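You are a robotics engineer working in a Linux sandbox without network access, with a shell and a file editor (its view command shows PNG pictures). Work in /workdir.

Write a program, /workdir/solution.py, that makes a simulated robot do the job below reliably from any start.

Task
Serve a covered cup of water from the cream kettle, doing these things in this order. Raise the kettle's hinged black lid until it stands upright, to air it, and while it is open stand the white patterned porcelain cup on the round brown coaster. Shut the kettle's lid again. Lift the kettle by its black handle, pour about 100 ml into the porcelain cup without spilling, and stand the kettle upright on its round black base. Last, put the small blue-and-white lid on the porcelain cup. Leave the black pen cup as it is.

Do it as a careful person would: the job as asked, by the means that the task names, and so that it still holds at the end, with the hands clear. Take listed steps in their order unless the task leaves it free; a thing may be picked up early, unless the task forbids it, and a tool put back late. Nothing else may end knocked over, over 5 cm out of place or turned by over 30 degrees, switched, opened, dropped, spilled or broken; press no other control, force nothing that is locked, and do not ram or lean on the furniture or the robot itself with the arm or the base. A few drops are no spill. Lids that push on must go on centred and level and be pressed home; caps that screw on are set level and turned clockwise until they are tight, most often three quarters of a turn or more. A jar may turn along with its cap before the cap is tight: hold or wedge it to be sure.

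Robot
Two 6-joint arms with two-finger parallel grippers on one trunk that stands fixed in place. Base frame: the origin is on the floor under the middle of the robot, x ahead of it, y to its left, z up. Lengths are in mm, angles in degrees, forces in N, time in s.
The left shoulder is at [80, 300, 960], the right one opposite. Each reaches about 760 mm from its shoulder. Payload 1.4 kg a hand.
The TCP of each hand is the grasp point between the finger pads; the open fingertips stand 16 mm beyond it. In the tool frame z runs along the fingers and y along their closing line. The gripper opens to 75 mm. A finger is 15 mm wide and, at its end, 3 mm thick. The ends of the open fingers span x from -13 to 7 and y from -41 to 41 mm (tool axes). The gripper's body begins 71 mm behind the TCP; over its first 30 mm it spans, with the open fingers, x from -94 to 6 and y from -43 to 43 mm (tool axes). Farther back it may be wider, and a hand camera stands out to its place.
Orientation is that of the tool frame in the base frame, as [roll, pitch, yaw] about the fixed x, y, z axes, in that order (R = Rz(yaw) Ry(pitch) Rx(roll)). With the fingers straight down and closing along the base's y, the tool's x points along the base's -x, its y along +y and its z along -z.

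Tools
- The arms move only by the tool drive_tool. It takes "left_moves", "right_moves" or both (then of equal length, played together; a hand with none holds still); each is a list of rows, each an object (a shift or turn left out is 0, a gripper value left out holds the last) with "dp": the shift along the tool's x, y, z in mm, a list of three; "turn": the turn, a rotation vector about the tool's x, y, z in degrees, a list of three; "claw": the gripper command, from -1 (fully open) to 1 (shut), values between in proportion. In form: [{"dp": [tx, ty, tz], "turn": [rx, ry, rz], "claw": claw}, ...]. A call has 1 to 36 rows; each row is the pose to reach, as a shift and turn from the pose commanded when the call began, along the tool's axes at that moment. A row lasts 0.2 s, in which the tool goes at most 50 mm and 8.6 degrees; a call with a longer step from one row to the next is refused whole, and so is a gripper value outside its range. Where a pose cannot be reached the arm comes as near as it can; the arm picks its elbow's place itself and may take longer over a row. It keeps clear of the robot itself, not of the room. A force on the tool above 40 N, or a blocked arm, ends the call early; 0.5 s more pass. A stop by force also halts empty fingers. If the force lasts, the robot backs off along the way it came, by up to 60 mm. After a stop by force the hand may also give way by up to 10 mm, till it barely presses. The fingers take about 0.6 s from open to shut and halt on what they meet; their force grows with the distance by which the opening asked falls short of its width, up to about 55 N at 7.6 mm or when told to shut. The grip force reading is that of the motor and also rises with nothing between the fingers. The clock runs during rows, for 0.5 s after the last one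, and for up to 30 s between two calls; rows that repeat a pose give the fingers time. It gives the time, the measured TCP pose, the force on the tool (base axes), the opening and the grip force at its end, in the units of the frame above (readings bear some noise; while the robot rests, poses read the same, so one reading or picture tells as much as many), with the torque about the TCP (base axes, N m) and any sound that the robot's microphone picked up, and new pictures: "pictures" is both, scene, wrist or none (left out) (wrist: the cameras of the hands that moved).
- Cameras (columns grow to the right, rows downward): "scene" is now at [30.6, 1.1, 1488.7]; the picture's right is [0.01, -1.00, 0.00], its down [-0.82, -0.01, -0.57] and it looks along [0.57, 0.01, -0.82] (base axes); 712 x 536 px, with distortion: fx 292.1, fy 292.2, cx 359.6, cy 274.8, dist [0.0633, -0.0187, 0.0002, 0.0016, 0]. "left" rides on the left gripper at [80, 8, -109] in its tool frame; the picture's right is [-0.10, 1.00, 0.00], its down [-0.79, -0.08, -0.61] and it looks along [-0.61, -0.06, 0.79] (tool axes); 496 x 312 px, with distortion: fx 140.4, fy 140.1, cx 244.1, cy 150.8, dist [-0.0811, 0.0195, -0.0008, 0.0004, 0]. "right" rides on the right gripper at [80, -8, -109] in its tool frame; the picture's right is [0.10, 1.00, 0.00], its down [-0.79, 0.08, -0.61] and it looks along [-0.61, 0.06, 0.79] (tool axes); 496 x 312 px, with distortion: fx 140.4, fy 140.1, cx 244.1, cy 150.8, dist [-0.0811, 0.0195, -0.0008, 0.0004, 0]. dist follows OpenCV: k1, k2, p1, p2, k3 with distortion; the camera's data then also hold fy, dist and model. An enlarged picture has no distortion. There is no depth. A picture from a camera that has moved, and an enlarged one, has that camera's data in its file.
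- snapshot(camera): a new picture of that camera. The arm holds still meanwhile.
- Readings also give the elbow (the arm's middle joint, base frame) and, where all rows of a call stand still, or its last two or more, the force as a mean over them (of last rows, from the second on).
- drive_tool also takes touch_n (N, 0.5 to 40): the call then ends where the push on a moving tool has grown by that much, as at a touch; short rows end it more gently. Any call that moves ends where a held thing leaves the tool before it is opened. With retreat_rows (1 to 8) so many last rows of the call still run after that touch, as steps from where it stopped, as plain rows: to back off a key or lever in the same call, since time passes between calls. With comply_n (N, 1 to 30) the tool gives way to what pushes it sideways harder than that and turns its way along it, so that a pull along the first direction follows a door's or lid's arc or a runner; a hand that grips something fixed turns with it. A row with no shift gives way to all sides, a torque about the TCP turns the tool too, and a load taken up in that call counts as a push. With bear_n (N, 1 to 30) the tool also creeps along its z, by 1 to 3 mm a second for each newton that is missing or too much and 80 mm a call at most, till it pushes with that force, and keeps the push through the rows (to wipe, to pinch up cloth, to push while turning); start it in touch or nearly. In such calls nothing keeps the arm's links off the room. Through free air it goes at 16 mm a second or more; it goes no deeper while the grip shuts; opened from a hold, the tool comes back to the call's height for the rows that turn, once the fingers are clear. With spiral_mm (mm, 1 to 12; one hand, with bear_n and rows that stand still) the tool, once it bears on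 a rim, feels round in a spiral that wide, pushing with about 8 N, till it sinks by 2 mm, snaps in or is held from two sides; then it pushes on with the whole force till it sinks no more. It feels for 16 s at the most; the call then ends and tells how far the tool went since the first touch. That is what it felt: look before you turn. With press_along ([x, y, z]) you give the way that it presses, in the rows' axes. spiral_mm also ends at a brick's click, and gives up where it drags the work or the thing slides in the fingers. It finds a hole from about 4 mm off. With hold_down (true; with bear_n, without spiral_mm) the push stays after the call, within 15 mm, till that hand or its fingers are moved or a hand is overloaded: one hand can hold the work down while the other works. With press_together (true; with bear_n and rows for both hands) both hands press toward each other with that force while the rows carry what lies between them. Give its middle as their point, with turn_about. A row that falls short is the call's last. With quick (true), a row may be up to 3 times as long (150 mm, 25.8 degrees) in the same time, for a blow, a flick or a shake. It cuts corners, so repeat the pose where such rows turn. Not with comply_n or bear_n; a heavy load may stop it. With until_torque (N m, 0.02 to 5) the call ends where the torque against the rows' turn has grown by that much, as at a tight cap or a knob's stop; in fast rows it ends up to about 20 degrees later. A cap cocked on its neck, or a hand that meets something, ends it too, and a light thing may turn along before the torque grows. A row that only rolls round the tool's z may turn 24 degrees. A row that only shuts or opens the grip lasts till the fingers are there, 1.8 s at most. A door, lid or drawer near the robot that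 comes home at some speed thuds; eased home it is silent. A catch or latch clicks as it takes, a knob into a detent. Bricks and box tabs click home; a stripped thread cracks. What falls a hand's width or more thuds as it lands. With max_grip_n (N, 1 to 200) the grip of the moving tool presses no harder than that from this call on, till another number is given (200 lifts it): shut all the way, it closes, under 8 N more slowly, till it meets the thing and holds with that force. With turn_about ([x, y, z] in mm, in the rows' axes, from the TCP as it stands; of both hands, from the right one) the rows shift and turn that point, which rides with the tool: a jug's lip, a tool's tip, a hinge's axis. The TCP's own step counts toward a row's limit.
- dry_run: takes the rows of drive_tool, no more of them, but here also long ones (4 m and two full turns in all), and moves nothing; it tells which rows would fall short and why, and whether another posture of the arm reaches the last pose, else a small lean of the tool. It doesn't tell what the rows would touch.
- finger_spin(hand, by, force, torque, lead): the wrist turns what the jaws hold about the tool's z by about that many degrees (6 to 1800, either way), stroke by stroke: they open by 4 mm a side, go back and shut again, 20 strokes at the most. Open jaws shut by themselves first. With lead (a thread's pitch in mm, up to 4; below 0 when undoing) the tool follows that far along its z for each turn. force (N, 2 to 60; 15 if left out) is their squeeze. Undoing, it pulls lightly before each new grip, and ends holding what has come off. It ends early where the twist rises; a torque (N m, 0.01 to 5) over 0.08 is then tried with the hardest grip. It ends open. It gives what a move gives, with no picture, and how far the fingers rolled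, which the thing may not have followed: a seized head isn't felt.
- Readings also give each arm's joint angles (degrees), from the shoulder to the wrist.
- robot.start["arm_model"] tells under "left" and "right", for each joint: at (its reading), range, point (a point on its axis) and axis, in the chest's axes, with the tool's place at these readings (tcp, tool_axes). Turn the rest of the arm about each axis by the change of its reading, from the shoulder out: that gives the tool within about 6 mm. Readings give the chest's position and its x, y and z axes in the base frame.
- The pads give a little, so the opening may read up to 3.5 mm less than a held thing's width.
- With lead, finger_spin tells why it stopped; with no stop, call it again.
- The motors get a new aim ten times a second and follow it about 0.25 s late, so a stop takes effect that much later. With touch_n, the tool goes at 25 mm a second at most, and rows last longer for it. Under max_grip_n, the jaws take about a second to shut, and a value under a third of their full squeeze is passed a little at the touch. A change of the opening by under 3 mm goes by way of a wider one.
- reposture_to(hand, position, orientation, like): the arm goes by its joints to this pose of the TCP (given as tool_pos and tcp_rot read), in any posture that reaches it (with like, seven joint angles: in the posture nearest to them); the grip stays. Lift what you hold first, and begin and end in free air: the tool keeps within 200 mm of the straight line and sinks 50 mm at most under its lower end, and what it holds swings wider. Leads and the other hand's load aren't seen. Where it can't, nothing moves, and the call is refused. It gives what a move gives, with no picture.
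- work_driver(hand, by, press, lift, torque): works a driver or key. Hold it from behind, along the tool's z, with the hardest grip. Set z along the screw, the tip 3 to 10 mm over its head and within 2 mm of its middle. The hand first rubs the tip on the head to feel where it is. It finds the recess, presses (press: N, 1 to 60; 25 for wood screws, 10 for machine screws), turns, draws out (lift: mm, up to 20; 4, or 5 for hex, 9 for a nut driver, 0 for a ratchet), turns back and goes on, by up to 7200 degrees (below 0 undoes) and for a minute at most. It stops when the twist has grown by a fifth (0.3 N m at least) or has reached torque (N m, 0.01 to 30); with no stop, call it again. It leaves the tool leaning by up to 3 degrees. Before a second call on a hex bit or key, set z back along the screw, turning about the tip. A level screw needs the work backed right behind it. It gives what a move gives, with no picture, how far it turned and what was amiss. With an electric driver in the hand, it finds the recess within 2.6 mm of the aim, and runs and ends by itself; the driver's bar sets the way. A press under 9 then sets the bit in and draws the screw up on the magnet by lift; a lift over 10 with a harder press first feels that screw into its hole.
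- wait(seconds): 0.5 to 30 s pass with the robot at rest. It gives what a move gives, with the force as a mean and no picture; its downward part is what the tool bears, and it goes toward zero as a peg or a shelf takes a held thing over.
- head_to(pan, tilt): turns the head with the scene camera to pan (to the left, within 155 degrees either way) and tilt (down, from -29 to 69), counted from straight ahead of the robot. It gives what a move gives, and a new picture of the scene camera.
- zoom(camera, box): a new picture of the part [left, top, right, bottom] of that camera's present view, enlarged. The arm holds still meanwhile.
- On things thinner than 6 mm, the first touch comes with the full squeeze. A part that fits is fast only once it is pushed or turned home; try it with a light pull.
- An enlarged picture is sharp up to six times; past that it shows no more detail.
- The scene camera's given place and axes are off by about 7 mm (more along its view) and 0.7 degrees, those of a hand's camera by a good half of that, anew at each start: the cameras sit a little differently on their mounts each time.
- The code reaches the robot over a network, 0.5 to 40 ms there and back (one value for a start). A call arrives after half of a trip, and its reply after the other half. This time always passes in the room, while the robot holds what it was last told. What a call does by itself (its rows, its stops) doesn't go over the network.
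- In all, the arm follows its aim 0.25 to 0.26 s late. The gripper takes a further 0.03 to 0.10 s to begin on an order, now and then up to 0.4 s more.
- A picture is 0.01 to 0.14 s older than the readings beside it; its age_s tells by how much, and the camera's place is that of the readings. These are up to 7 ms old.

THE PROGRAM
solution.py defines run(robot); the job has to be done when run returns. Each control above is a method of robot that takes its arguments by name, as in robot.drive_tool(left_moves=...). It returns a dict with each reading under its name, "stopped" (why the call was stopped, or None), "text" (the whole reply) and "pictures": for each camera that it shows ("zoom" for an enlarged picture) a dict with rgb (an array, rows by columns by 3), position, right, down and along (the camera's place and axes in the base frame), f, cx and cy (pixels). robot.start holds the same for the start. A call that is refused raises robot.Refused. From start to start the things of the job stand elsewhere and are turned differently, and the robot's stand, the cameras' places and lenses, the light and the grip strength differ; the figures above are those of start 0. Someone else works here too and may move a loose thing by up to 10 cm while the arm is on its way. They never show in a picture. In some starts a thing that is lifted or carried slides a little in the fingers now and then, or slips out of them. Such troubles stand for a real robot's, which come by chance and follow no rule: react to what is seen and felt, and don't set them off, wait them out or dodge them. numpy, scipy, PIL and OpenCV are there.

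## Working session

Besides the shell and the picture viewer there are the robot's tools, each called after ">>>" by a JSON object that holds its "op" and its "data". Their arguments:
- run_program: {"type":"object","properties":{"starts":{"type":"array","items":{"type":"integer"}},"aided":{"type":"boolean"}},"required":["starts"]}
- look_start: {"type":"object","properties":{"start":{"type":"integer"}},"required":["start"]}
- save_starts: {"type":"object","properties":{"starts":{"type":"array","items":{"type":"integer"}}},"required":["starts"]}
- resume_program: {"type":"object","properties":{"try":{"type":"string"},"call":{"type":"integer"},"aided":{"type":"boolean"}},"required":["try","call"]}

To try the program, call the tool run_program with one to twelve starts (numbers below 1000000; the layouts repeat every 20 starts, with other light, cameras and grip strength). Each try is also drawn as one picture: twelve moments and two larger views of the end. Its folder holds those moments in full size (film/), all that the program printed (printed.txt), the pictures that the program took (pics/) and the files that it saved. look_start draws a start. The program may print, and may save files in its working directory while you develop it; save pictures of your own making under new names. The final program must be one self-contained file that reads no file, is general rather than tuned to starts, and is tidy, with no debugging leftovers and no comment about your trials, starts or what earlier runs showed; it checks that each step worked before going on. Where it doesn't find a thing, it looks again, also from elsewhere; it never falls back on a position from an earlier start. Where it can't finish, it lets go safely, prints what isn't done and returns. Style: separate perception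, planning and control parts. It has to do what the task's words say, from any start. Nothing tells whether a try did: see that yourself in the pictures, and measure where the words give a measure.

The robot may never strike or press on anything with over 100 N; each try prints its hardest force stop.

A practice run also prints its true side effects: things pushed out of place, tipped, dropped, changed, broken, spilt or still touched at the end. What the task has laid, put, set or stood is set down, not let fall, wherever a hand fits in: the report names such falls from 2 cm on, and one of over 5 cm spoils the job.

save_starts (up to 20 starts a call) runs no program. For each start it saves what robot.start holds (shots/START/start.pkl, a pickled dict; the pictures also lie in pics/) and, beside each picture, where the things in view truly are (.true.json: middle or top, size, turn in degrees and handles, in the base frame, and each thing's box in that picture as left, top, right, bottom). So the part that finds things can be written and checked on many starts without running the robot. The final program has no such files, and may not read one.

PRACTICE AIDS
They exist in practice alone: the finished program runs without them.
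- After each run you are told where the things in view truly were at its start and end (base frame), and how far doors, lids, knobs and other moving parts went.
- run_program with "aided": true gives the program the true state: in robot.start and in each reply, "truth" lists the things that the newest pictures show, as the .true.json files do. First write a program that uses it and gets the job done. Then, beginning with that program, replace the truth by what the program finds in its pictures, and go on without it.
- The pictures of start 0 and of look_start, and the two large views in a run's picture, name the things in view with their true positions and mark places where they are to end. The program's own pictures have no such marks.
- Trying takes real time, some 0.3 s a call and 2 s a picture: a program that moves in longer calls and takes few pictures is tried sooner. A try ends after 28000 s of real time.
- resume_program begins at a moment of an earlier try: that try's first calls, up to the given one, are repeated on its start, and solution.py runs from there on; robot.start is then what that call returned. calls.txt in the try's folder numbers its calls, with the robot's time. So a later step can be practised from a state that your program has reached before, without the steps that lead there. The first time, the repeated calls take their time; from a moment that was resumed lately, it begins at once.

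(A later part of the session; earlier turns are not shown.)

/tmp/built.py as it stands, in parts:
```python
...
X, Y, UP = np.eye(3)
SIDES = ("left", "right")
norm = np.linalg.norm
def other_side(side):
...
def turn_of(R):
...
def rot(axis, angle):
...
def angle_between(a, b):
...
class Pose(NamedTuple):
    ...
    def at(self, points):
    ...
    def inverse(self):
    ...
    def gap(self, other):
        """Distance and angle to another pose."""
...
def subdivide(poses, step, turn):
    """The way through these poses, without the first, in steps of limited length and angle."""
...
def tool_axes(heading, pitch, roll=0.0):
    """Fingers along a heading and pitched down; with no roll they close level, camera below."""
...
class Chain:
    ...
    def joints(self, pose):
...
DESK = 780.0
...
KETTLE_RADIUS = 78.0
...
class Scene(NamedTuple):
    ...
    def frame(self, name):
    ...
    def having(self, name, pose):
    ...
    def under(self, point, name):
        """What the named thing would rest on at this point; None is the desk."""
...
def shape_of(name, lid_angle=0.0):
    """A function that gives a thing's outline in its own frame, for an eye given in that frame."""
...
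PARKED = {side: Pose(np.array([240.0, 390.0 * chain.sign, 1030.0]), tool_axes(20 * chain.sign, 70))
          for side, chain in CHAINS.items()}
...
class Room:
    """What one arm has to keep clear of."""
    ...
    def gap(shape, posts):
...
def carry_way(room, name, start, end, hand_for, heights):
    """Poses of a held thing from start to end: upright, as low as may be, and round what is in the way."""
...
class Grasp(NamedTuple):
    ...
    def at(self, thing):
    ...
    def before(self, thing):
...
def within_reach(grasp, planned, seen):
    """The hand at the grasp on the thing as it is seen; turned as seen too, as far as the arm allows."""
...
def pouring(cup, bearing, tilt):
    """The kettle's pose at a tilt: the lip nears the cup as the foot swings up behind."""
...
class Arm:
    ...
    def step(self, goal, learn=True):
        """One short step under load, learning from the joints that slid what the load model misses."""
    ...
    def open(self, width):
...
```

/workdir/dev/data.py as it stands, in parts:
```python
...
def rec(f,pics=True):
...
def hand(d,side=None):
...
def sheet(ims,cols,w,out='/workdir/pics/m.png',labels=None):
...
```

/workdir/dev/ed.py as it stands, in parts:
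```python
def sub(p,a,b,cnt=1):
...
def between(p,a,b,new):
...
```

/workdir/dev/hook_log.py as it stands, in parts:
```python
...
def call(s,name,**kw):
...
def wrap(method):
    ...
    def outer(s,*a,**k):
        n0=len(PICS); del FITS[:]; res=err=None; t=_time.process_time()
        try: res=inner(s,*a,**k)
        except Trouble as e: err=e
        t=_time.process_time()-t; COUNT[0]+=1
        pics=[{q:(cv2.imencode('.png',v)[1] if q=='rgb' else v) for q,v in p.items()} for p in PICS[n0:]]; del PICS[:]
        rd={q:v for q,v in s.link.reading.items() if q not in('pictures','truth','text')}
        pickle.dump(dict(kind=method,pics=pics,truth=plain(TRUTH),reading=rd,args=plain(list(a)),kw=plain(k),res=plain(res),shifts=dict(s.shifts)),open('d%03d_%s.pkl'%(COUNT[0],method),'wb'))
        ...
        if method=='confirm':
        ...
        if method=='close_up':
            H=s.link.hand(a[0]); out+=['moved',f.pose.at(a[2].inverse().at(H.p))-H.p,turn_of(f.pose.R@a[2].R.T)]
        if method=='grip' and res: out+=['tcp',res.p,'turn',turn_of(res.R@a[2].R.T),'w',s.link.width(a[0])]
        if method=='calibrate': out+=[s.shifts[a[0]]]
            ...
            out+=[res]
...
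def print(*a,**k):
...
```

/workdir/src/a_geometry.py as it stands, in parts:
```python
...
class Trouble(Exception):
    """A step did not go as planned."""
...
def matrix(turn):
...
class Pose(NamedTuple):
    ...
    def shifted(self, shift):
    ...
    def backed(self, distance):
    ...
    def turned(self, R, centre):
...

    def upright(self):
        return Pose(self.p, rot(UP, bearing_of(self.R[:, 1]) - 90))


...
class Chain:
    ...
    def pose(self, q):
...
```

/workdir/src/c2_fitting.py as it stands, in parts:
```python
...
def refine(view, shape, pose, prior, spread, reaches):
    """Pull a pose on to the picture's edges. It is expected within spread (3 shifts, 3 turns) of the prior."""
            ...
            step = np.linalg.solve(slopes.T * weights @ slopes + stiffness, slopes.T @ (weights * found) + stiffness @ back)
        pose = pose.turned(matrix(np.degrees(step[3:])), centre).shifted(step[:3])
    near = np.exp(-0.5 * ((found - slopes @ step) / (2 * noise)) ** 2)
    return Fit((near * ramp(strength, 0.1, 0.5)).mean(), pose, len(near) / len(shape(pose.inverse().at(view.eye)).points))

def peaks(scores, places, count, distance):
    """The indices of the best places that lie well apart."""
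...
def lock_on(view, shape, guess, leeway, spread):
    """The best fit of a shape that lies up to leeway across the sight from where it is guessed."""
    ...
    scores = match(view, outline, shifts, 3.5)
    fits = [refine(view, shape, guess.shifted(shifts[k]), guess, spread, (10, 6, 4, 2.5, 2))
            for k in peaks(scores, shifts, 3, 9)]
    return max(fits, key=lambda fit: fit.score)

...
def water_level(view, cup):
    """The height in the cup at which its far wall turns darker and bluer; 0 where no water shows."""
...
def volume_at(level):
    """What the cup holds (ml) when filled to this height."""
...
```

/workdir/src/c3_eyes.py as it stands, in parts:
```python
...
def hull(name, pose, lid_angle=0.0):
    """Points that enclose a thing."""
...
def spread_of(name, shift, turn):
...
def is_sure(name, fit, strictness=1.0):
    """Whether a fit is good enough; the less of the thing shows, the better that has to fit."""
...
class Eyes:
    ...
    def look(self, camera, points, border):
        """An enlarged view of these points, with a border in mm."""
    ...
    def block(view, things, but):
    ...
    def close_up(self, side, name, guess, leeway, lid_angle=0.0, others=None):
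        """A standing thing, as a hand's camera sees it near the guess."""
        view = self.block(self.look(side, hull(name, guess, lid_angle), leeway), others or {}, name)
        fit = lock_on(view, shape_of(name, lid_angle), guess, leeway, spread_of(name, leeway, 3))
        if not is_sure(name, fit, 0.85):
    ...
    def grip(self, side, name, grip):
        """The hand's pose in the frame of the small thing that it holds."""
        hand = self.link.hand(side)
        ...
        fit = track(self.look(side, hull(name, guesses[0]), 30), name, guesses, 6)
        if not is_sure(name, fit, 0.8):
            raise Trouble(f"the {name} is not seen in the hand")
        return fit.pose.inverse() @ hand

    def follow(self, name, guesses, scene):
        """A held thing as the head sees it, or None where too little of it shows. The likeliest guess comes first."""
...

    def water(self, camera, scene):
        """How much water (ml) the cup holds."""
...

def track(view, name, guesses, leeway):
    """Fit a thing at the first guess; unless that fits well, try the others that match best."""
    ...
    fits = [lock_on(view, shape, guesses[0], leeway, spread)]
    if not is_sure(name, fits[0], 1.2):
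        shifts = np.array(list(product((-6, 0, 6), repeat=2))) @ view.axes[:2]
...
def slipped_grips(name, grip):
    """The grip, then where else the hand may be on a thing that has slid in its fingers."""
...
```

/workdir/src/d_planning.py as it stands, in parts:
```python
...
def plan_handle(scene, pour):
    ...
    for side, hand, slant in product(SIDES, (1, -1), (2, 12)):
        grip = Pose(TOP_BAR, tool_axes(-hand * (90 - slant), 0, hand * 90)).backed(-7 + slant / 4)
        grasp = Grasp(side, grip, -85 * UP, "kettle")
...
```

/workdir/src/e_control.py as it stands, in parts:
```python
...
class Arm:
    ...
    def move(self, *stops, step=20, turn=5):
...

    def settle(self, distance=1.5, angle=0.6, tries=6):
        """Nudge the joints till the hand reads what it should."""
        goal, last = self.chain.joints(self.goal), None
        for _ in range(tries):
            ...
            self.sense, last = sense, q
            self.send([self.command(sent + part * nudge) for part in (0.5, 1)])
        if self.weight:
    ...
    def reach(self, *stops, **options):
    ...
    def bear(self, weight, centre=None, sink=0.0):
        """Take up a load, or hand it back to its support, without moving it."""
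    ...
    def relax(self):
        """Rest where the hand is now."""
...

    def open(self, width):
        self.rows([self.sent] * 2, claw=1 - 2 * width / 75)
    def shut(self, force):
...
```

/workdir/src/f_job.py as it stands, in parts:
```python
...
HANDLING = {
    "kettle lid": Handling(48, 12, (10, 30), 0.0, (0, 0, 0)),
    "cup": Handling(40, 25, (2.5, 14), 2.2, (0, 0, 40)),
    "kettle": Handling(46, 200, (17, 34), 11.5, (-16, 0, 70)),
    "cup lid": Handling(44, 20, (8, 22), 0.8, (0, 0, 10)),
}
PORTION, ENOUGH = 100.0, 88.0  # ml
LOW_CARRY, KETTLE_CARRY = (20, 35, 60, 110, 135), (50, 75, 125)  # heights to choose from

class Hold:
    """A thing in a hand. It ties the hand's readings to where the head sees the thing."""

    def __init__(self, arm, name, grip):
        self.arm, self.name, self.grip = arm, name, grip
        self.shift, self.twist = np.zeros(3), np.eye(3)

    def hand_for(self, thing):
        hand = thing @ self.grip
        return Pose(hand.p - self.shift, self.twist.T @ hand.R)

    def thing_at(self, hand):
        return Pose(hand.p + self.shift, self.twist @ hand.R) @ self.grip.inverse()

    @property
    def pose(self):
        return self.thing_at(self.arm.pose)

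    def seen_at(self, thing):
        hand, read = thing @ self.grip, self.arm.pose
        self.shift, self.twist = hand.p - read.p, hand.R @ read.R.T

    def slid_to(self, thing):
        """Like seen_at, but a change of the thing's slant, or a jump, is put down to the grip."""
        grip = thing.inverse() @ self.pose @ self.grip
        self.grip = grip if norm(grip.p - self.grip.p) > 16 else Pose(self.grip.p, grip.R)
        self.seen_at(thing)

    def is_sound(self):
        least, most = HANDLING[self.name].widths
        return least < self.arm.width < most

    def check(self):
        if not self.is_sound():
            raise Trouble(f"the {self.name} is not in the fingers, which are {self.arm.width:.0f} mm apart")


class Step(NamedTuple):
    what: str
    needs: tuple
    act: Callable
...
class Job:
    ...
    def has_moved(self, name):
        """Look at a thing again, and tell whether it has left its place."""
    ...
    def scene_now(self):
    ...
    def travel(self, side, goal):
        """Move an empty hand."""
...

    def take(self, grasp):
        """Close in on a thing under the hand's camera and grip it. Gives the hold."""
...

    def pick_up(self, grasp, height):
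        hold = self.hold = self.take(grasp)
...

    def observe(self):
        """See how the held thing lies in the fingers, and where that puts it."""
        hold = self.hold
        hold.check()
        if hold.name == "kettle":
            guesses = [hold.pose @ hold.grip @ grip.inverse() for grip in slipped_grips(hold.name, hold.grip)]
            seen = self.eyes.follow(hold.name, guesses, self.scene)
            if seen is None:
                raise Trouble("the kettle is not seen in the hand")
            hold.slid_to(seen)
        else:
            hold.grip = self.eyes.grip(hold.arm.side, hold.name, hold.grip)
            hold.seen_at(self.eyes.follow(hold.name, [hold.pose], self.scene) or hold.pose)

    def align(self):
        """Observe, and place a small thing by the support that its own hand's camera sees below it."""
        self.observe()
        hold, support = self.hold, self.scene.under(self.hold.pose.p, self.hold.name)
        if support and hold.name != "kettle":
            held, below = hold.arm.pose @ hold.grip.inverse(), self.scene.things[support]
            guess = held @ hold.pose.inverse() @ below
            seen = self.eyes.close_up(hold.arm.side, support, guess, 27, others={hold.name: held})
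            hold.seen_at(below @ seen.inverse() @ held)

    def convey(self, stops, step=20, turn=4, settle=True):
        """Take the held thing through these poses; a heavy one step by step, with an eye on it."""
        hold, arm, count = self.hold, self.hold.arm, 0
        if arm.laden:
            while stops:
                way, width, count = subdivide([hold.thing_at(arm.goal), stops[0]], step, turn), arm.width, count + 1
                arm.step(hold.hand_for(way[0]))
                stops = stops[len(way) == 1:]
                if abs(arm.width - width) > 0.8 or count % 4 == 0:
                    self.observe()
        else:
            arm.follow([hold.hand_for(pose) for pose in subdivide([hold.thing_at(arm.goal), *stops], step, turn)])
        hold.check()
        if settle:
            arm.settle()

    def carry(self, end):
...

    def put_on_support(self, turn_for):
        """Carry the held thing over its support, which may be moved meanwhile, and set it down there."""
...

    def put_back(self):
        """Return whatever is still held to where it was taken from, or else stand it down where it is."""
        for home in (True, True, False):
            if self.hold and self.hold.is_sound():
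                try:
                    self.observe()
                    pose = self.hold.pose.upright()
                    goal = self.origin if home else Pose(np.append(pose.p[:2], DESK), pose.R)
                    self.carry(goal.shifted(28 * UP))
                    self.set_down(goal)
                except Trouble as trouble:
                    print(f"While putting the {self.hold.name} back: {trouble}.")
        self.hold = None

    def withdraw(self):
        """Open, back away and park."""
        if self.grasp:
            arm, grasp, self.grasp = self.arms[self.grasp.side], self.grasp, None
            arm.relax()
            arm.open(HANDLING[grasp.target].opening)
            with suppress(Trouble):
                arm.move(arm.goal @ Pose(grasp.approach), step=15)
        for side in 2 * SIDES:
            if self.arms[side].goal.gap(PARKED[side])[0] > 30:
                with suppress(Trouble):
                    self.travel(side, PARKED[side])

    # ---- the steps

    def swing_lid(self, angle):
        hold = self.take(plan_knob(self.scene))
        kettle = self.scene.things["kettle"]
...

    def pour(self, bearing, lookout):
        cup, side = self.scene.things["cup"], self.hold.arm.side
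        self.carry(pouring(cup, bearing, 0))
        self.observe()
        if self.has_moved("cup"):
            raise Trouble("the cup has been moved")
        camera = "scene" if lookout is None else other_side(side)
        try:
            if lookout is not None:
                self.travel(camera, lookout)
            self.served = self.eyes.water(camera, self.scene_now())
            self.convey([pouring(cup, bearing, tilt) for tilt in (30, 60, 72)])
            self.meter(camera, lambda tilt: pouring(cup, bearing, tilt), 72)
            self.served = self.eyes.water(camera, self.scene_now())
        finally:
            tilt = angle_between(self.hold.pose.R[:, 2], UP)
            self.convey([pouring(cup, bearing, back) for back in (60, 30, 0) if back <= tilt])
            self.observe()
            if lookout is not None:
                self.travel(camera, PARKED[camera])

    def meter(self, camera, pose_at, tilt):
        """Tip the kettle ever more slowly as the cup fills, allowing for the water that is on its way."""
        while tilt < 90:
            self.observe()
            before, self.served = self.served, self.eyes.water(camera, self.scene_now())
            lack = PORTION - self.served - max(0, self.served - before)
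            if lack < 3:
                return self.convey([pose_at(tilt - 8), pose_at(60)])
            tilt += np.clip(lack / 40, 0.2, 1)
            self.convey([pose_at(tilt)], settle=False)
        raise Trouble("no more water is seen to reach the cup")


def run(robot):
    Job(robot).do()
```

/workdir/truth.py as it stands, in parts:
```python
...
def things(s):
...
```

```bash
cd /workdir && for r in 028_start1 029_start0 029_start3 029_start7 029_start12; do grep -h "close_up.*kettle" runs/$r/log.txt | awk -v r=$r '{printf "%s:%s ", $1,$6} END{print r}'; done; python3 dev/g.py 3 500 028_start1 34 029_start0 11 43 029_start3 10 42 029_start12 42
```

```text
d009:0.79/176 d010:0.76/173 d011:0.70/162 d034:0.65/250 d035:0.66/231 d036:0.63/229 d043:0.85/310 d044:0.80/246 d045:0.77/199 028_start1
d011:0.76/0.44 d012:0.70/0.41 d013:0.68/0.39 d043:0.70/0.49 d044:0.73/0.48 d045:0.59/0.47 d053:0.87/0.72 d054:0.85/0.64 d055:0.77/0.52 029_start0
d010:0.85/0.53 d011:0.83/0.51 d012:0.82/0.51 d042:0.71/0.63 d043:0.79/0.61 d044:0.72/0.59 d052:0.84/0.80 d053:0.83/0.72 d054:0.82/0.59 029_start3
d010:0.81/0.49 d011:0.84/0.51 d012:0.83/0.51 029_start7
d010:0.84/0.55 d011:0.85/0.52 d012:0.84/0.52 d042:0.63/0.69 d043:0.78/0.67 d044:0.73/0.65 d052:0.86/0.91 d053:0.87/0.70 d054:0.84/0.62 d062:0.87/0.90 d063:0.87/0.69 d064:0.85/0.61 029_start12
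```

View /workdir/pics/m.png

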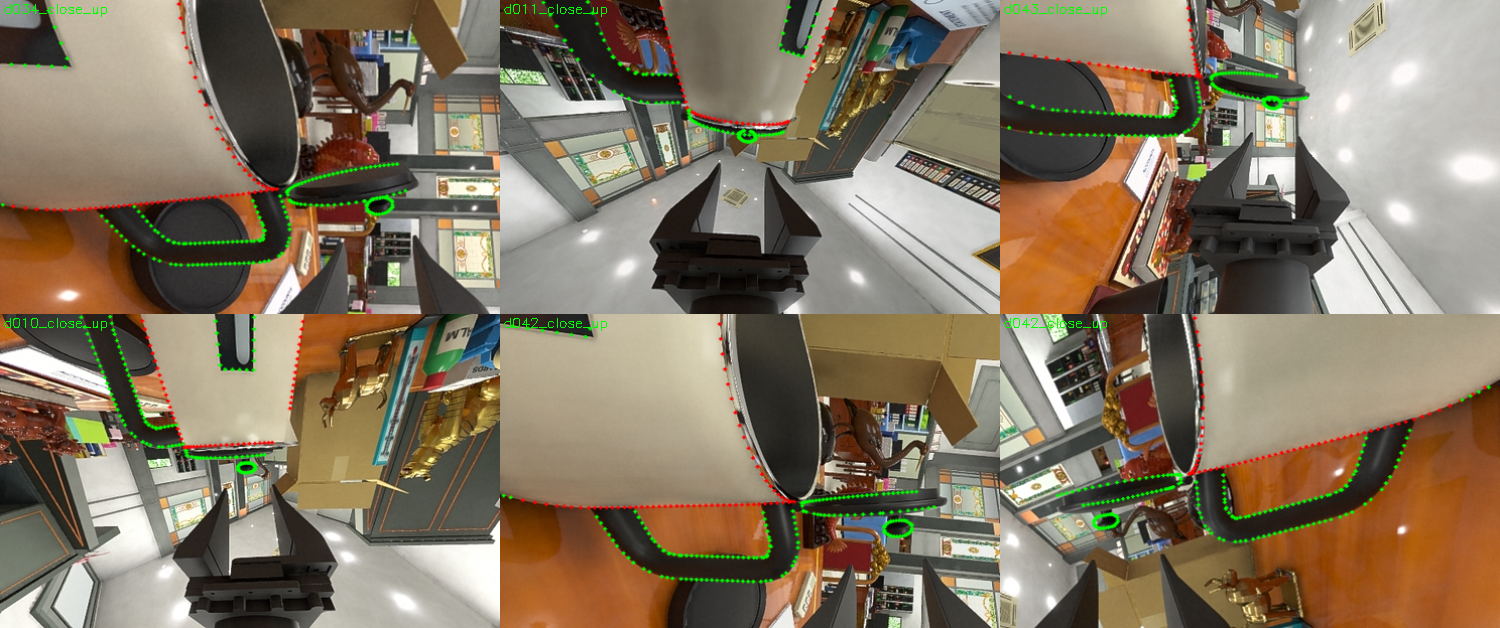

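```bash
cd /workdir && cat > /tmp/a.py <<'E'
exec(open('/workdir/dev/data.py').read())
for n in (13,15,16,17,19,27,28,29,30):
    f=glob.glob('/workdir/runs/030_start12/d%03d_*.pkl'%n)[0]; d=rec(f,False)
    g=d['truth']['kettle'].inverse()@hand(d,'right'); print(f[-15:],g.p,turn_of(g.R@tool_axes(-90,0,90).T),turn_of(g.R@tool_axes(90,0,-90).T),d['reading']['right_width'],d['reading']['right_joint angles'][-1])
E
python3 /tmp/a.py; ls runs/030_start12/pics | grep -v json | grep -v zoom | head -20; grep -n "snapshot\|wait" runs/030_start12/calls.txt
```

```text
d013_follow.pkl [-75.6 -11.  192.7] [-177.6    3.4    9.7] [ 2.1  6.2 -2.2] 24.5 -84.9
d015_follow.pkl [-74.6 -10.5 191. ] [-177.7    3.1    9.3] [ 2.  6. -2.] 24.5 -87.2
d016_follow.pkl [-105.9   -8.8  190.3] [170.4  12.8  34.3] [ -5.8 -22.7   8.5] 28.0 -81.5
d017_follow.pkl [-104.6   -9.5  191.2] [170.7  12.3  34.4] [ -5.5 -22.8   8.1] 28.0 -89.1
d019_follow.pkl [-99.4 -10.  192.4] [170.6  11.3  35.4] [ -5.4 -23.4   7.5] 28.0 -108.3
d027_follow.pkl [-69.8   1.1 193.3] [-178.3    0.9    5.1] [ 1.6  3.3 -0.6] 24.8 -87.7
d028_follow.pkl [-87.3   0.1 193.4] [-178.4   -8.   -16.6] [  0.6 -10.6   5.1] 29.4 -90.1
d029_follow.pkl [-85.3   0.  193.5] [-178.4   -7.5  -16.7] [  0.7 -10.7   4.8] 29.4 -96.3
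d030_follow.pkl [-85.3   0.  193.1] [-178.5   -6.9  -17. ] [  0.5 -10.8   4.4] 29.4 -102.1
000_left.png
000_right.png
000_scene.png
008_scene.png
067_scene.png
068_right.png
140_scene.png
141_right.png
60:60 52.9 s snapshot
61:61 52.9 s snapshot
62:62 55.4 s wait
124:124 113.7 s snapshot
125:125 113.7 s snapshot
126:126 116.2 s wait
```

```bash
cd /workdir && cat > /tmp/a.py <<'E'
exec(open('/workdir/dev/data.py').read())
R='/workdir/runs/030_start12/'
ims=[cv2.imread(R+'pics/068_right.png')[:,:,::-1],cv2.imread(R+'pics/141_right.png')[:,:,::-1]]
for n in (16,19,30):
    d=rec(glob.glob(R+'d%03d_*.pkl'%n)[0]); ims.append(d['pics'][0]['rgb'])
sheet(ims,3,500)
E
python3 /tmp/a.py
```

```text
(no output)
```

View /workdir/pics/m.png

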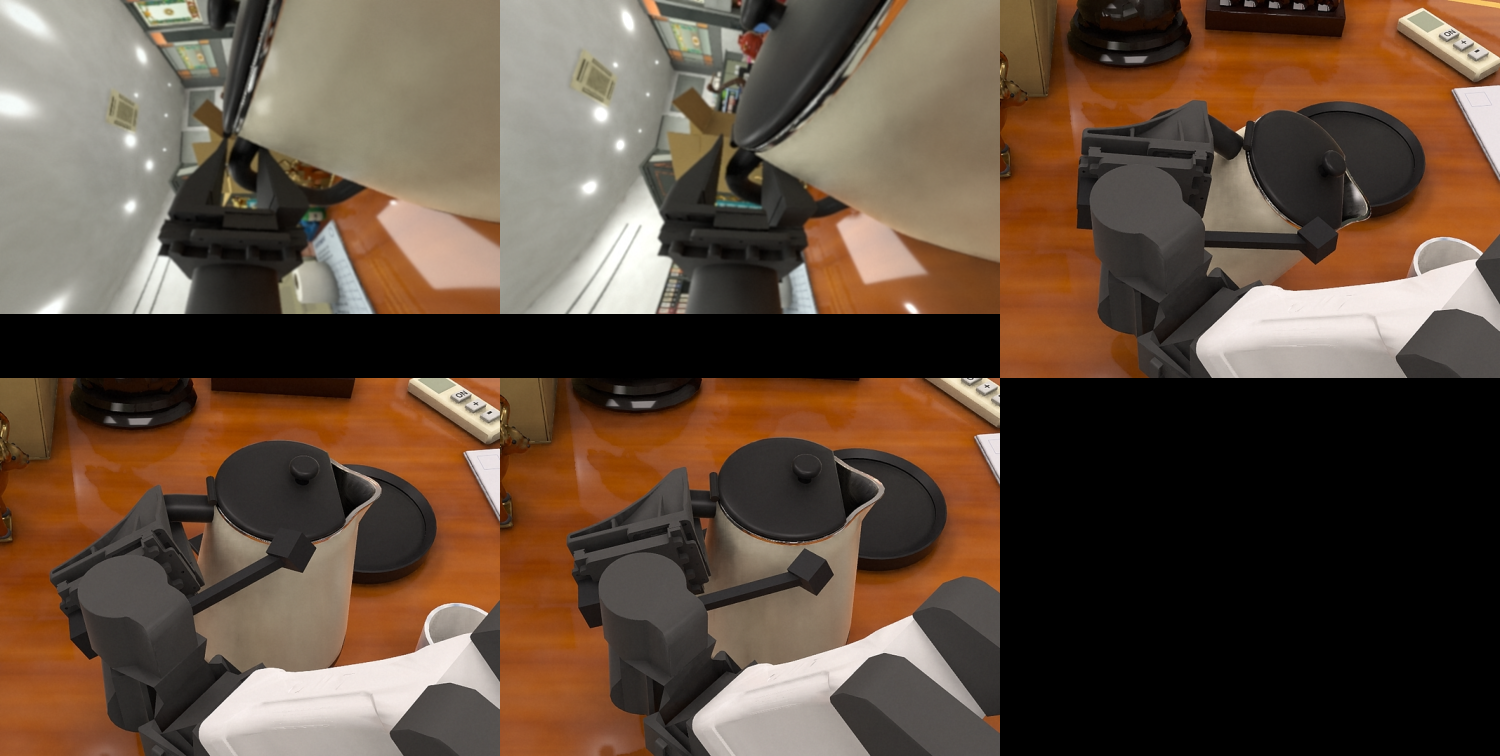

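```bash
cd /workdir && cat dev/ed.py; cat dev/plantest.py
cat > /tmp/e.py <<'E'
exec(open('/workdir/dev/ed.py').read())
p='/workdir/src/c2_fitting.py'
sub(p,'''        pose = pose.turned(matrix(np.degrees(step[3:])), centre).shifted(step[:3])
''','''        pose = pose.turned(matrix(np.degrees(step[3:])), centre).shifted(step[:3]).squared()
''')
sub(p,'''    fits = [refine(view, shape, guess.shifted(shifts[k]), guess, spread, (10, 6, 4, 2.5, 2))
            for k in peaks(scores, shifts, 3, 9)]
''','''    reaches = ((20, 14) if leeway > 30 else ()) + (10, 7, 4, 2.5, 2)
    fits = [refine(view, shape, guess.shifted(shifts[k]), guess, spread, reaches) for k in peaks(scores, shifts, 3, 9)]
''')
p='/workdir/src/a_geometry.py'
sub(p,'''    def upright(self):''','''    def squared(self):
        """With the rounding errors taken out of its axes."""
        return Pose(self.p, matrix(turn_of(self.R)))

    def upright(self):''')
p='/workdir/src/c3_eyes.py'
sub(p,"guess, leeway, spread_of(name, leeway, 3))","guess, leeway, spread_of(name, leeway, leeway / 5))")
between(p,'    def water(self','def track(','''    def water(self, camera, cup, others):
        """How much water (ml) the cup holds. Its pose is given as this camera has it."""
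        view = self.block(self.look(camera, hull("cup", cup), 9), others, "cup")
        fit = lock_on(view, shape_of("cup"), cup, 9, spread_of("cup", 9, 1))
        if not is_sure("cup", fit, 0.85):
            raise Trouble("the cup is not seen where the water is to go")
        view.blockers = view.blockers[:0]
        return volume_at(water_level(view, fit.pose))


''')
sub(p,"    if not is_sure(name, fits[0], 1.2):","    if len(guesses) > 1 and not is_sure(name, fits[0], 1.2):")
p='/workdir/src/d_planning.py'
sub(p,".backed(-7 + slant / 4)",".backed(slant / 3 - 1.5)")
E
python3 /tmp/e.py; grep -n "def water" -A10 src/c3_eyes.py | head -14
```

```text
def sub(p,a,b,cnt=1):
    s=open(p).read(); assert s.count(a)>=1,(p,a); open(p,'w').write(s.replace(a,b) if cnt==0 else s.replace(a,b,cnt))
def between(p,a,b,new):
    s=open(p).read(); i=s.index(a); j=s.index(b,i) if b else len(s); open(p,'w').write(s[:i]+new+s[j:])
import sys,time,pickle
sys.path.insert(0,'/workdir')
exec(open('/workdir/solution.py').read())
import os; os.chdir('/workdir')
from truth import things
for s in map(int,sys.argv[1:]):
    T=true_things(things(s).values()); T.setdefault('base',Pose(np.array([650,-190,780.]))); th={n:T[n] for n in ('kettle','cup','cup lid','coaster','base','pen cup') if n in T}; th['kettle']=th['kettle'].upright()
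    sc=Scene(th,0,np.array([35,0,1495.])); t=time.time(); out=[]
    def d(g,thing):
        h=g.at(thing); return '%s h%.0f p%.0f'%(g.side[0],bearing_of(h.R[:,2]),np.degrees(np.arcsin(-h.R[2,2])))+' R%.0f'%CHAINS[g.side].room(h)
    try:
        g=plan_knob(sc); out.append('knob '+d(g,sc.things['kettle']))
        sc=sc._replace(lid_angle=82); g,goal=plan_cup(sc); out.append('cup '+d(g,sc.things['cup'])+'>'+d(g,goal))
        w=carry_way(Room(sc,g.side,'coaster','cup'),'cup',sc.things['cup'].shifted(20*UP),goal.shifted(22*UP),g.at,(20,35,60,110,135)); out.append('z%.0f'%(w[2].p[2]-780))
        sc=sc.having('cup',goal); plan_knob(sc); sc=sc._replace(lid_angle=0)
        g=plan_handle(sc,True); out.append('handle '+d(g,sc.things['kettle']))
        b,h=plan_pour(sc,g.side,g.at); P=pouring(goal,b,84); v=view_into_cup(sc.eye,goal,pourer_balls(g.side,g.at(P),P)); out.append('b%d v%.1f'%(b,v))
        w=carry_way(Room(sc,g.side,None,'kettle'),'kettle',sc.things['kettle'].shifted(45*UP),pouring(goal,b,0),g.at,(50,75,125)); out.append('z%.0f'%(w[2].p[2]-780))
        if h: out.append('watch %s'%(h.p-goal.p))
        st=best(stand_options(sc,g.side,g.at,sc.seat('kettle')),'stand'); out.append('stand b%.0f'%bearing_of(st.R[:,0]))
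        w=carry_way(Room(sc,g.side,'base','kettle'),'kettle',pouring(goal,b,0),st.shifted(22*UP),g.at,(50,75,125)); out.append('z%.0f'%(w[2].p[2]-780))
        sc=sc.having('kettle',st); g,goal=plan_cup_lid(sc); out.append('lid '+d(g,sc.things['cup lid'])+'>'+d(g,goal))
        w=carry_way(Room(sc,g.side,'cup','cup lid'),'cup lid',sc.things['cup lid'].shifted(20*UP),goal.shifted(22*UP),g.at,(20,35,60,110,135)); out.append('z%.0f'%(w[2].p[2]-780))
    except Trouble as e: out.append('TROUBLE %s'%e)
    print(s,' | '.join(out),'%.0fs'%(time.time()-t),flush=True)
165:    def water(self, camera, cup, others):
166-        """How much water (ml) the cup holds. Its pose is given as this camera has it."""
167-        view = self.block(self.look(camera, hull("cup", cup), 9), others, "cup")
168-        fit = lock_on(view, shape_of("cup"), cup, 9, spread_of("cup", 9, 1))
169-        if not is_sure("cup", fit, 0.85):
170-            raise Trouble("the cup is not seen where the water is to go")
171-        view.blockers = view.blockers[:0]
172-        return volume_at(water_level(view, fit.pose))
173-
174-
175-def track(view, name, guesses, leeway):
```

```bash
cd /workdir && cat > /tmp/e.py <<'E'
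exec(open('/workdir/dev/ed.py').read())
p='/workdir/src/c3_eyes.py'
sub(p,"not is_sure(name, fits[0], 1.2):","not is_sure(name, fits[0], 1.1):")
sub(p,"if len(guesses) > 1 and not","if not")
sub(p,'''        if not is_sure(name, fit, 0.8):
            raise Trouble(f"the {name} is not seen in the hand")
        return fit.pose.inverse() @ hand
''','''        return fit.pose.inverse() @ hand if is_sure(name, fit, 0.8) else None
''')
sub(p,'''"""The hand's pose in the frame of the small thing that it holds."""''','''"""The hand's pose in the frame of the small thing that it holds, or None if that isn't seen well."""''')
p='/workdir/src/e_control.py'
sub(p,'''    def settle(self, distance=1.5, angle=0.6, tries=6):
        """Nudge the joints till the hand reads what it should."""
''','''    def settle(self):
        """Nudge the joints till the hand reads what it should."""
        distance, angle, tries, parts = (2.5, 1.0, 4, (1,)) if self.laden else (1.5, 0.6, 6, (0.5, 1))
''')
sub(p,"for part in (0.5, 1)])","for part in parts])")
sub(p,'''    def open(self, width):''','''    def rest(self):
        """Give the fingers time to come to rest."""
        for _ in range(4):
            width = self.width
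            self.link.call("wait", seconds=0.5)
            if abs(self.width - width) < 0.5:
                break

    def open(self, width):''')
p='/workdir/src/f_job.py'
sub(p,"(17, 34), 11.5","(15, 44), 11.5")
between(p,'class Hold:','class Step(','''class Hold:
    """A thing in a hand. It ties the hand's readings to where the head sees the thing."""

    def __init__(self, arm, name, grip):
        self.arm, self.name, self.grip, self.width = arm, name, grip, arm.width
        self.shift, self.twist = np.zeros(3), np.eye(3)

    def corrected(self, hand):
        return Pose(hand.p + self.shift, self.twist @ hand.R)

    def thing_at(self, hand):
        return self.corrected(hand) @ self.grip.inverse()

    def hand_for(self, thing):
        hand = thing @ self.grip
        return Pose(hand.p - self.shift, self.twist.T @ hand.R)

    @property
    def pose(self):
        return self.thing_at(self.arm.pose)

    def seen_at(self, thing):
        hand, read = thing @ self.grip, self.arm.pose
        self.shift, self.twist = hand.p - read.p, hand.R @ read.R.T

    def slid_to(self, thing):
        """Like seen_at, but a change of the thing's slant, or a jump, is put down to the grip."""
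        grip = (thing.inverse() @ self.corrected(self.arm.pose)).squared()
        self.grip = grip if norm(grip.p - self.grip.p) > 16 else Pose(self.grip.p, grip.R)
        self.seen_at(thing)

    def leaning(self, thing):
        """This upright pose, tipped over the front of its foot by what the wrist can't make up for."""
        poses = [thing.turned(rot(thing.R[:, 1], lean), thing.at(KETTLE_RADIUS * X)) for lean in range(0, 61, 3)]
        return next((pose for pose in poses if abs(self.arm.chain.joints(self.hand_for(pose))[5]) < 108), thing)

    def is_jolted(self):
        return abs(self.arm.width - self.width) > 0.8

    def is_sound(self):
        least, most = HANDLING[self.name].widths
        return least < self.arm.width < most

    def check(self):
        if self.is_jolted():
            self.arm.rest()
        self.width = self.arm.width
        if not self.is_sound():
            raise Trouble(f"the {self.name} is not in the fingers, which are {self.width:.0f} mm apart")


''')
between(p,'    def take(self','    def pick_up(','''    def park(self, side):
        if self.arms[side].goal.gap(PARKED[side])[0] > 30:
            self.travel(side, PARKED[side])

    def take(self, grasp):
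        """Close in on a thing under the hand's camera and grip it. Gives the hold."""
        arm, name, handling = self.arms[grasp.side], grasp.target, HANDLING[grasp.target]
        whole = "kettle" if name == "kettle lid" else name
        arm.open(handling.opening)
        self.travel(grasp.side, grasp.before(self.scene.frame(name)))
        if self.has_moved(whole):
            raise Trouble(f"the {whole} has been moved")
        self.grasp, self.origin, seen = grasp, self.scene.frame(name), self.scene
        for part, leeway in ((0.6, 36), (0.25, 12), (0.0, 9)):
            pose = self.eyes.close_up(grasp.side, whole, seen.things[whole], leeway, seen.lid_angle)
            seen = seen.having(whole, pose)
            arm.reach(within_reach(grasp, self.origin, seen.frame(name)) @ Pose(part * grasp.approach))
        arm.shut(handling.force)
        hold = Hold(arm, name, seen.frame(name).inverse() @ arm.goal)
        hold.check()
        hold.seen_at(self.origin)
        return hold

''')
between(p,'    def observe(self','    def put_on_support(','''    def observe(self):
        """See how the held thing lies in the fingers, and where that puts it."""
        hold = self.hold
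        pried = hold.arm.width > hold.width + 2
        hold.check()
        if hold.name == "kettle":
            guesses = [hold.pose @ hold.grip @ grip.inverse() for grip in slipped_grips(hold.name, hold.grip)]
            hold.slid_to(self.eyes.follow(hold.name, guesses, self.scene) or hold.pose)
            if pried:
                raise Trouble("the kettle has slipped in the fingers")
        else:
            hold.grip = self.eyes.grip(hold.arm.side, hold.name, hold.grip) or hold.grip
            hold.seen_at(self.eyes.follow(hold.name, [hold.pose], self.scene) or hold.pose)

    def align(self):
        """Observe, and place a small thing by the support that its own hand's camera sees below it."""
        self.observe()
        hold, support = self.hold, self.scene.under(self.hold.pose.p, self.hold.name)
        if support and hold.name != "kettle":
            held, below = hold.arm.pose @ hold.grip.inverse(), self.scene.things[support]
            guess = held @ hold.pose.inverse() @ below
            with suppress(Trouble):
                seen = self.eyes.close_up(hold.arm.side, support, guess, 21, others={hold.name: held})
                hold.seen_at(below @ seen.inverse() @ held)

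    def convey(self, stops, step=24, turn=5):
        """Take the held thing through these poses; a heavy one step by step, with an eye on it."""
        hold, arm, count = self.hold, self.hold.arm, 0
        if arm.laden:
            while stops:
                way, count = subdivide([hold.thing_at(arm.goal), stops[0]], step, turn), count + 1
                arm.step(hold.hand_for(way[0]))
                stops = stops[len(way) == 1:]
                if hold.is_jolted() or count % 4 == 0:
                    self.observe()
        else:
            arm.follow([hold.hand_for(pose) for pose in subdivide([hold.thing_at(arm.goal), *stops], step, turn)])
            hold.check()

    def carry(self, end):
        hold = self.hold
        heights = KETTLE_CARRY if hold.arm.laden else LOW_CARRY
        room = Room(self.scene, hold.arm.side, held=hold.name)
        self.convey(carry_way(room, hold.name, hold.pose, end, hold.hand_for, heights)[1:])

    def set_down(self, goal):
        """From a little above the goal. What has to come down leaning is rocked on to its foot in a loose grip."""
        hold, arm = self.hold, self.hold.arm
        for height in (14, 8):
            self.align()
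            landing = hold.leaning(goal)
            self.convey([landing.shifted(height * UP)], step=8)
            arm.settle()
        for pose in subdivide([landing.shifted(8 * UP), landing.shifted(-4 * UP)], 5, 4):
            arm.step(hold.hand_for(pose), learn=False)
        arm.bear(0.0, sink=10 * arm.laden)
        self.scene, self.hold = self.scene.having(hold.name, goal), None
        if landing.gap(goal)[1] > 1:
            arm.shut(6)
            arm.move(arm.goal.shifted(hold.hand_for(goal).p - hold.hand_for(landing).p), step=6)

''')
between(p,'    def put_back(self','    # ---- the steps','''    def put_back(self):
        """Return whatever is still held to where it was taken from, or else stand it down where it is."""
        for home in (True, True, True, False, False):
            if self.hold and self.hold.is_sound():
                try:
                    with suppress(Trouble):
                        self.park(other_side(self.hold.arm.side))
                    self.observe()
                    here = self.hold.pose.upright()
                    goal = self.origin if home else Pose(np.append(here.p[:2], DESK), here.R)
                    self.convey([self.hold.leaning(here)])
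                    self.carry(self.hold.leaning(goal).shifted(28 * UP))
                    self.set_down(goal)
                except Trouble as trouble:
                    print(f"While putting the {self.hold.name} back: {trouble}.")
        self.hold = None

    def withdraw(self):
        """Open, back away and park."""
        if self.grasp:
            arm, grasp, self.grasp = self.arms[self.grasp.side], self.grasp, None
            with suppress(Trouble):
                arm.relax()
            arm.open(HANDLING[grasp.target].opening)
            with suppress(Trouble):
                arm.move(arm.goal @ Pose(grasp.approach), step=15)
        for side in 2 * SIDES:
            with suppress(Trouble):
                self.park(side)

''')
between(p,'    def pour(self','def run(robot)','''    def pour(self, bearing, lookout):
        cup, free = self.scene.things["cup"], other_side(self.hold.arm.side)
        self.carry(pouring(cup, bearing, 0))
        if lookout is not None:
            self.travel(free, lookout)
        self.observe()
        if self.has_moved("cup"):
            raise Trouble("the cup has been moved")
        camera, seen = ("scene", cup) if lookout is None else (free, self.eyes.close_up(free, "cup", cup, 60))

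        def gauge():
            return self.eyes.water(camera, seen, self.scene_now().things)

        self.served = gauge()
        try:
            self.convey([pouring(cup, bearing, tilt) for tilt in (30, 60, 68)])
            self.observe()
            self.convey([pouring(cup, bearing, 72)])
            self.hold.arm.settle()
            self.meter(gauge, lambda tilt: pouring(cup, bearing, tilt), 72)
            self.served = gauge()
        finally:
            tilt = angle_between(self.hold.pose.R[:, 2], UP)
            self.convey([pouring(cup, bearing, back) for back in (60, 30) if back <= tilt])
        self.convey([pouring(cup, bearing, 0)])
        self.park(free)

    def meter(self, gauge, pose_at, tilt):
        """Tip the kettle ever more slowly as the cup fills, allowing for the water that is on its way."""
        while tilt < 90:
            before, self.served = self.served, gauge()
            lack = PORTION - self.served - max(0, self.served - before)
            if lack < 3:
                return self.convey([pose_at(tilt - 8), pose_at(60)])
            tilt += np.clip(lack / 40, 0.2, 1)
            self.convey([pose_at(tilt)])
        raise Trouble("no more water is seen to reach the cup")


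''')
p='/workdir/dev/hook_log.py'
sub(p,"if method=='grip' and res:","if method=='grip' and res is None: out+=['IGNORED']\n        if method=='grip' and res:")
E
python3 /tmp/e.py; ./build.sh log; cd /tmp && time python3 /workdir/dev/plantest.py 0 1 3 4 5 6 7 8 12 14 15 17
```

```text
0 knob r h25 p2 R15 | cup r h2 p30 R40>r h25 p30 R115 | z30 | handle r h2 p-0 R56 | b130 v1.0 | z52 | stand b70 | z52 | lid r h1 p55 R132>r h25 p55 R92 | z115 1s
1 knob l h0 p6 R108 | cup r h2 p25 R60>r h17 p25 R107 | z30 | handle r h2 p-0 R56 | b130 v1.0 | z52 | stand b90 | z52 | lid r h1 p55 R102>r h17 p55 R90 | z115 1s
3 knob l h0 p15 R130 | cup l h-25 p42 R51>l h-18 p42 R101 | z30 | handle l h2 p-0 R52 | b40 v0.0 | z52 | watch [ 45.1 -81.4 321.6] | stand b40 | z52 | lid l h-35 p55 R83>l h-18 p55 R131 | z115 2s
4 knob l h0 p15 R117 | cup r h12 p50 R55>r h29 p50 R79 | z30 | handle r h12 p-0 R56 | b130 v1.0 | z52 | stand b90 | z52 | lid r h19 p45 R107>r h29 p45 R95 | z115 1s
5 knob l h5 p15 R97 | cup r h6 p35 R59>r h24 p35 R137 | z30 | handle r h2 p-0 R56 | b130 v1.0 | z52 | stand b90 | z52 | lid r h11 p55 R131>r h24 p55 R72 | z115 1s
6 knob l h0 p15 R84 | cup r h33 p35 R70>r h35 p35 R101 | z30 | handle l h2 p-0 R56 | b40 v0.0 | z52 | watch [ 36.7 -85.7 321.6] | stand b40 | z52 | lid r h24 p45 R132>r h35 p45 R59 | z115 2s
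7 knob l h0 p15 R84 | cup r h33 p25 R33>r h44 p25 R75 | z30 | handle l h2 p-0 R56 | b40 v0.0 | z75 | watch [ 60.6 -80.4 321.6] | stand b40 | z75 | lid l h-37 p45 R63>l h-17 p45 R137 | z115 2s
8 knob l h0 p15 R131 | cup l h-28 p42 R64>l h-16 p42 R109 | z30 | handle l h2 p-0 R34 | b40 v0.0 | z125 | watch [ 39.2 -91.5 297.1] | stand b50 | z52 | lid l h-34 p68 R67>l h-16 p68 R84 | z115 2s
12 knob l h1 p15 R56 | cup r h3 p60 R134>r h11 p60 R73 | z30 | handle l h-1 p-0 R40 | b-150 v1.0 | z52 | stand b-100 | z52 | lid r h-14 p68 R71>r h11 p68 R101 | z115 1s
14 knob r h25 p2 R15 | cup r h18 p25 R31>r h21 p25 R98 | z30 | handle r h2 p-0 R56 | b90 v1.0 | z75 | stand b70 | z52 | lid r h3 p55 R120>r h21 p55 R105 | z115 1s
15 knob r h0 p15 R91 | cup r h-7 p50 R86>r h8 p50 R91 | z30 | handle r h2 p-0 R41 | b80 v1.0 | z125 | stand b60 | z52 | lid r h-13 p68 R121>r h8 p68 R97 | z115 2s
17 knob l h0 p15 R127 | cup r h15 p42 R71>r h33 p42 R87 | z30 | handle r h12 p-0 R34 | b130 v1.0 | z52 | stand b80 | z52 | lid r h21 p45 R104>r h33 p45 R71 | z115 1s
real	0m15.534s
user	0m15.596s
sys	0m0.043s
```

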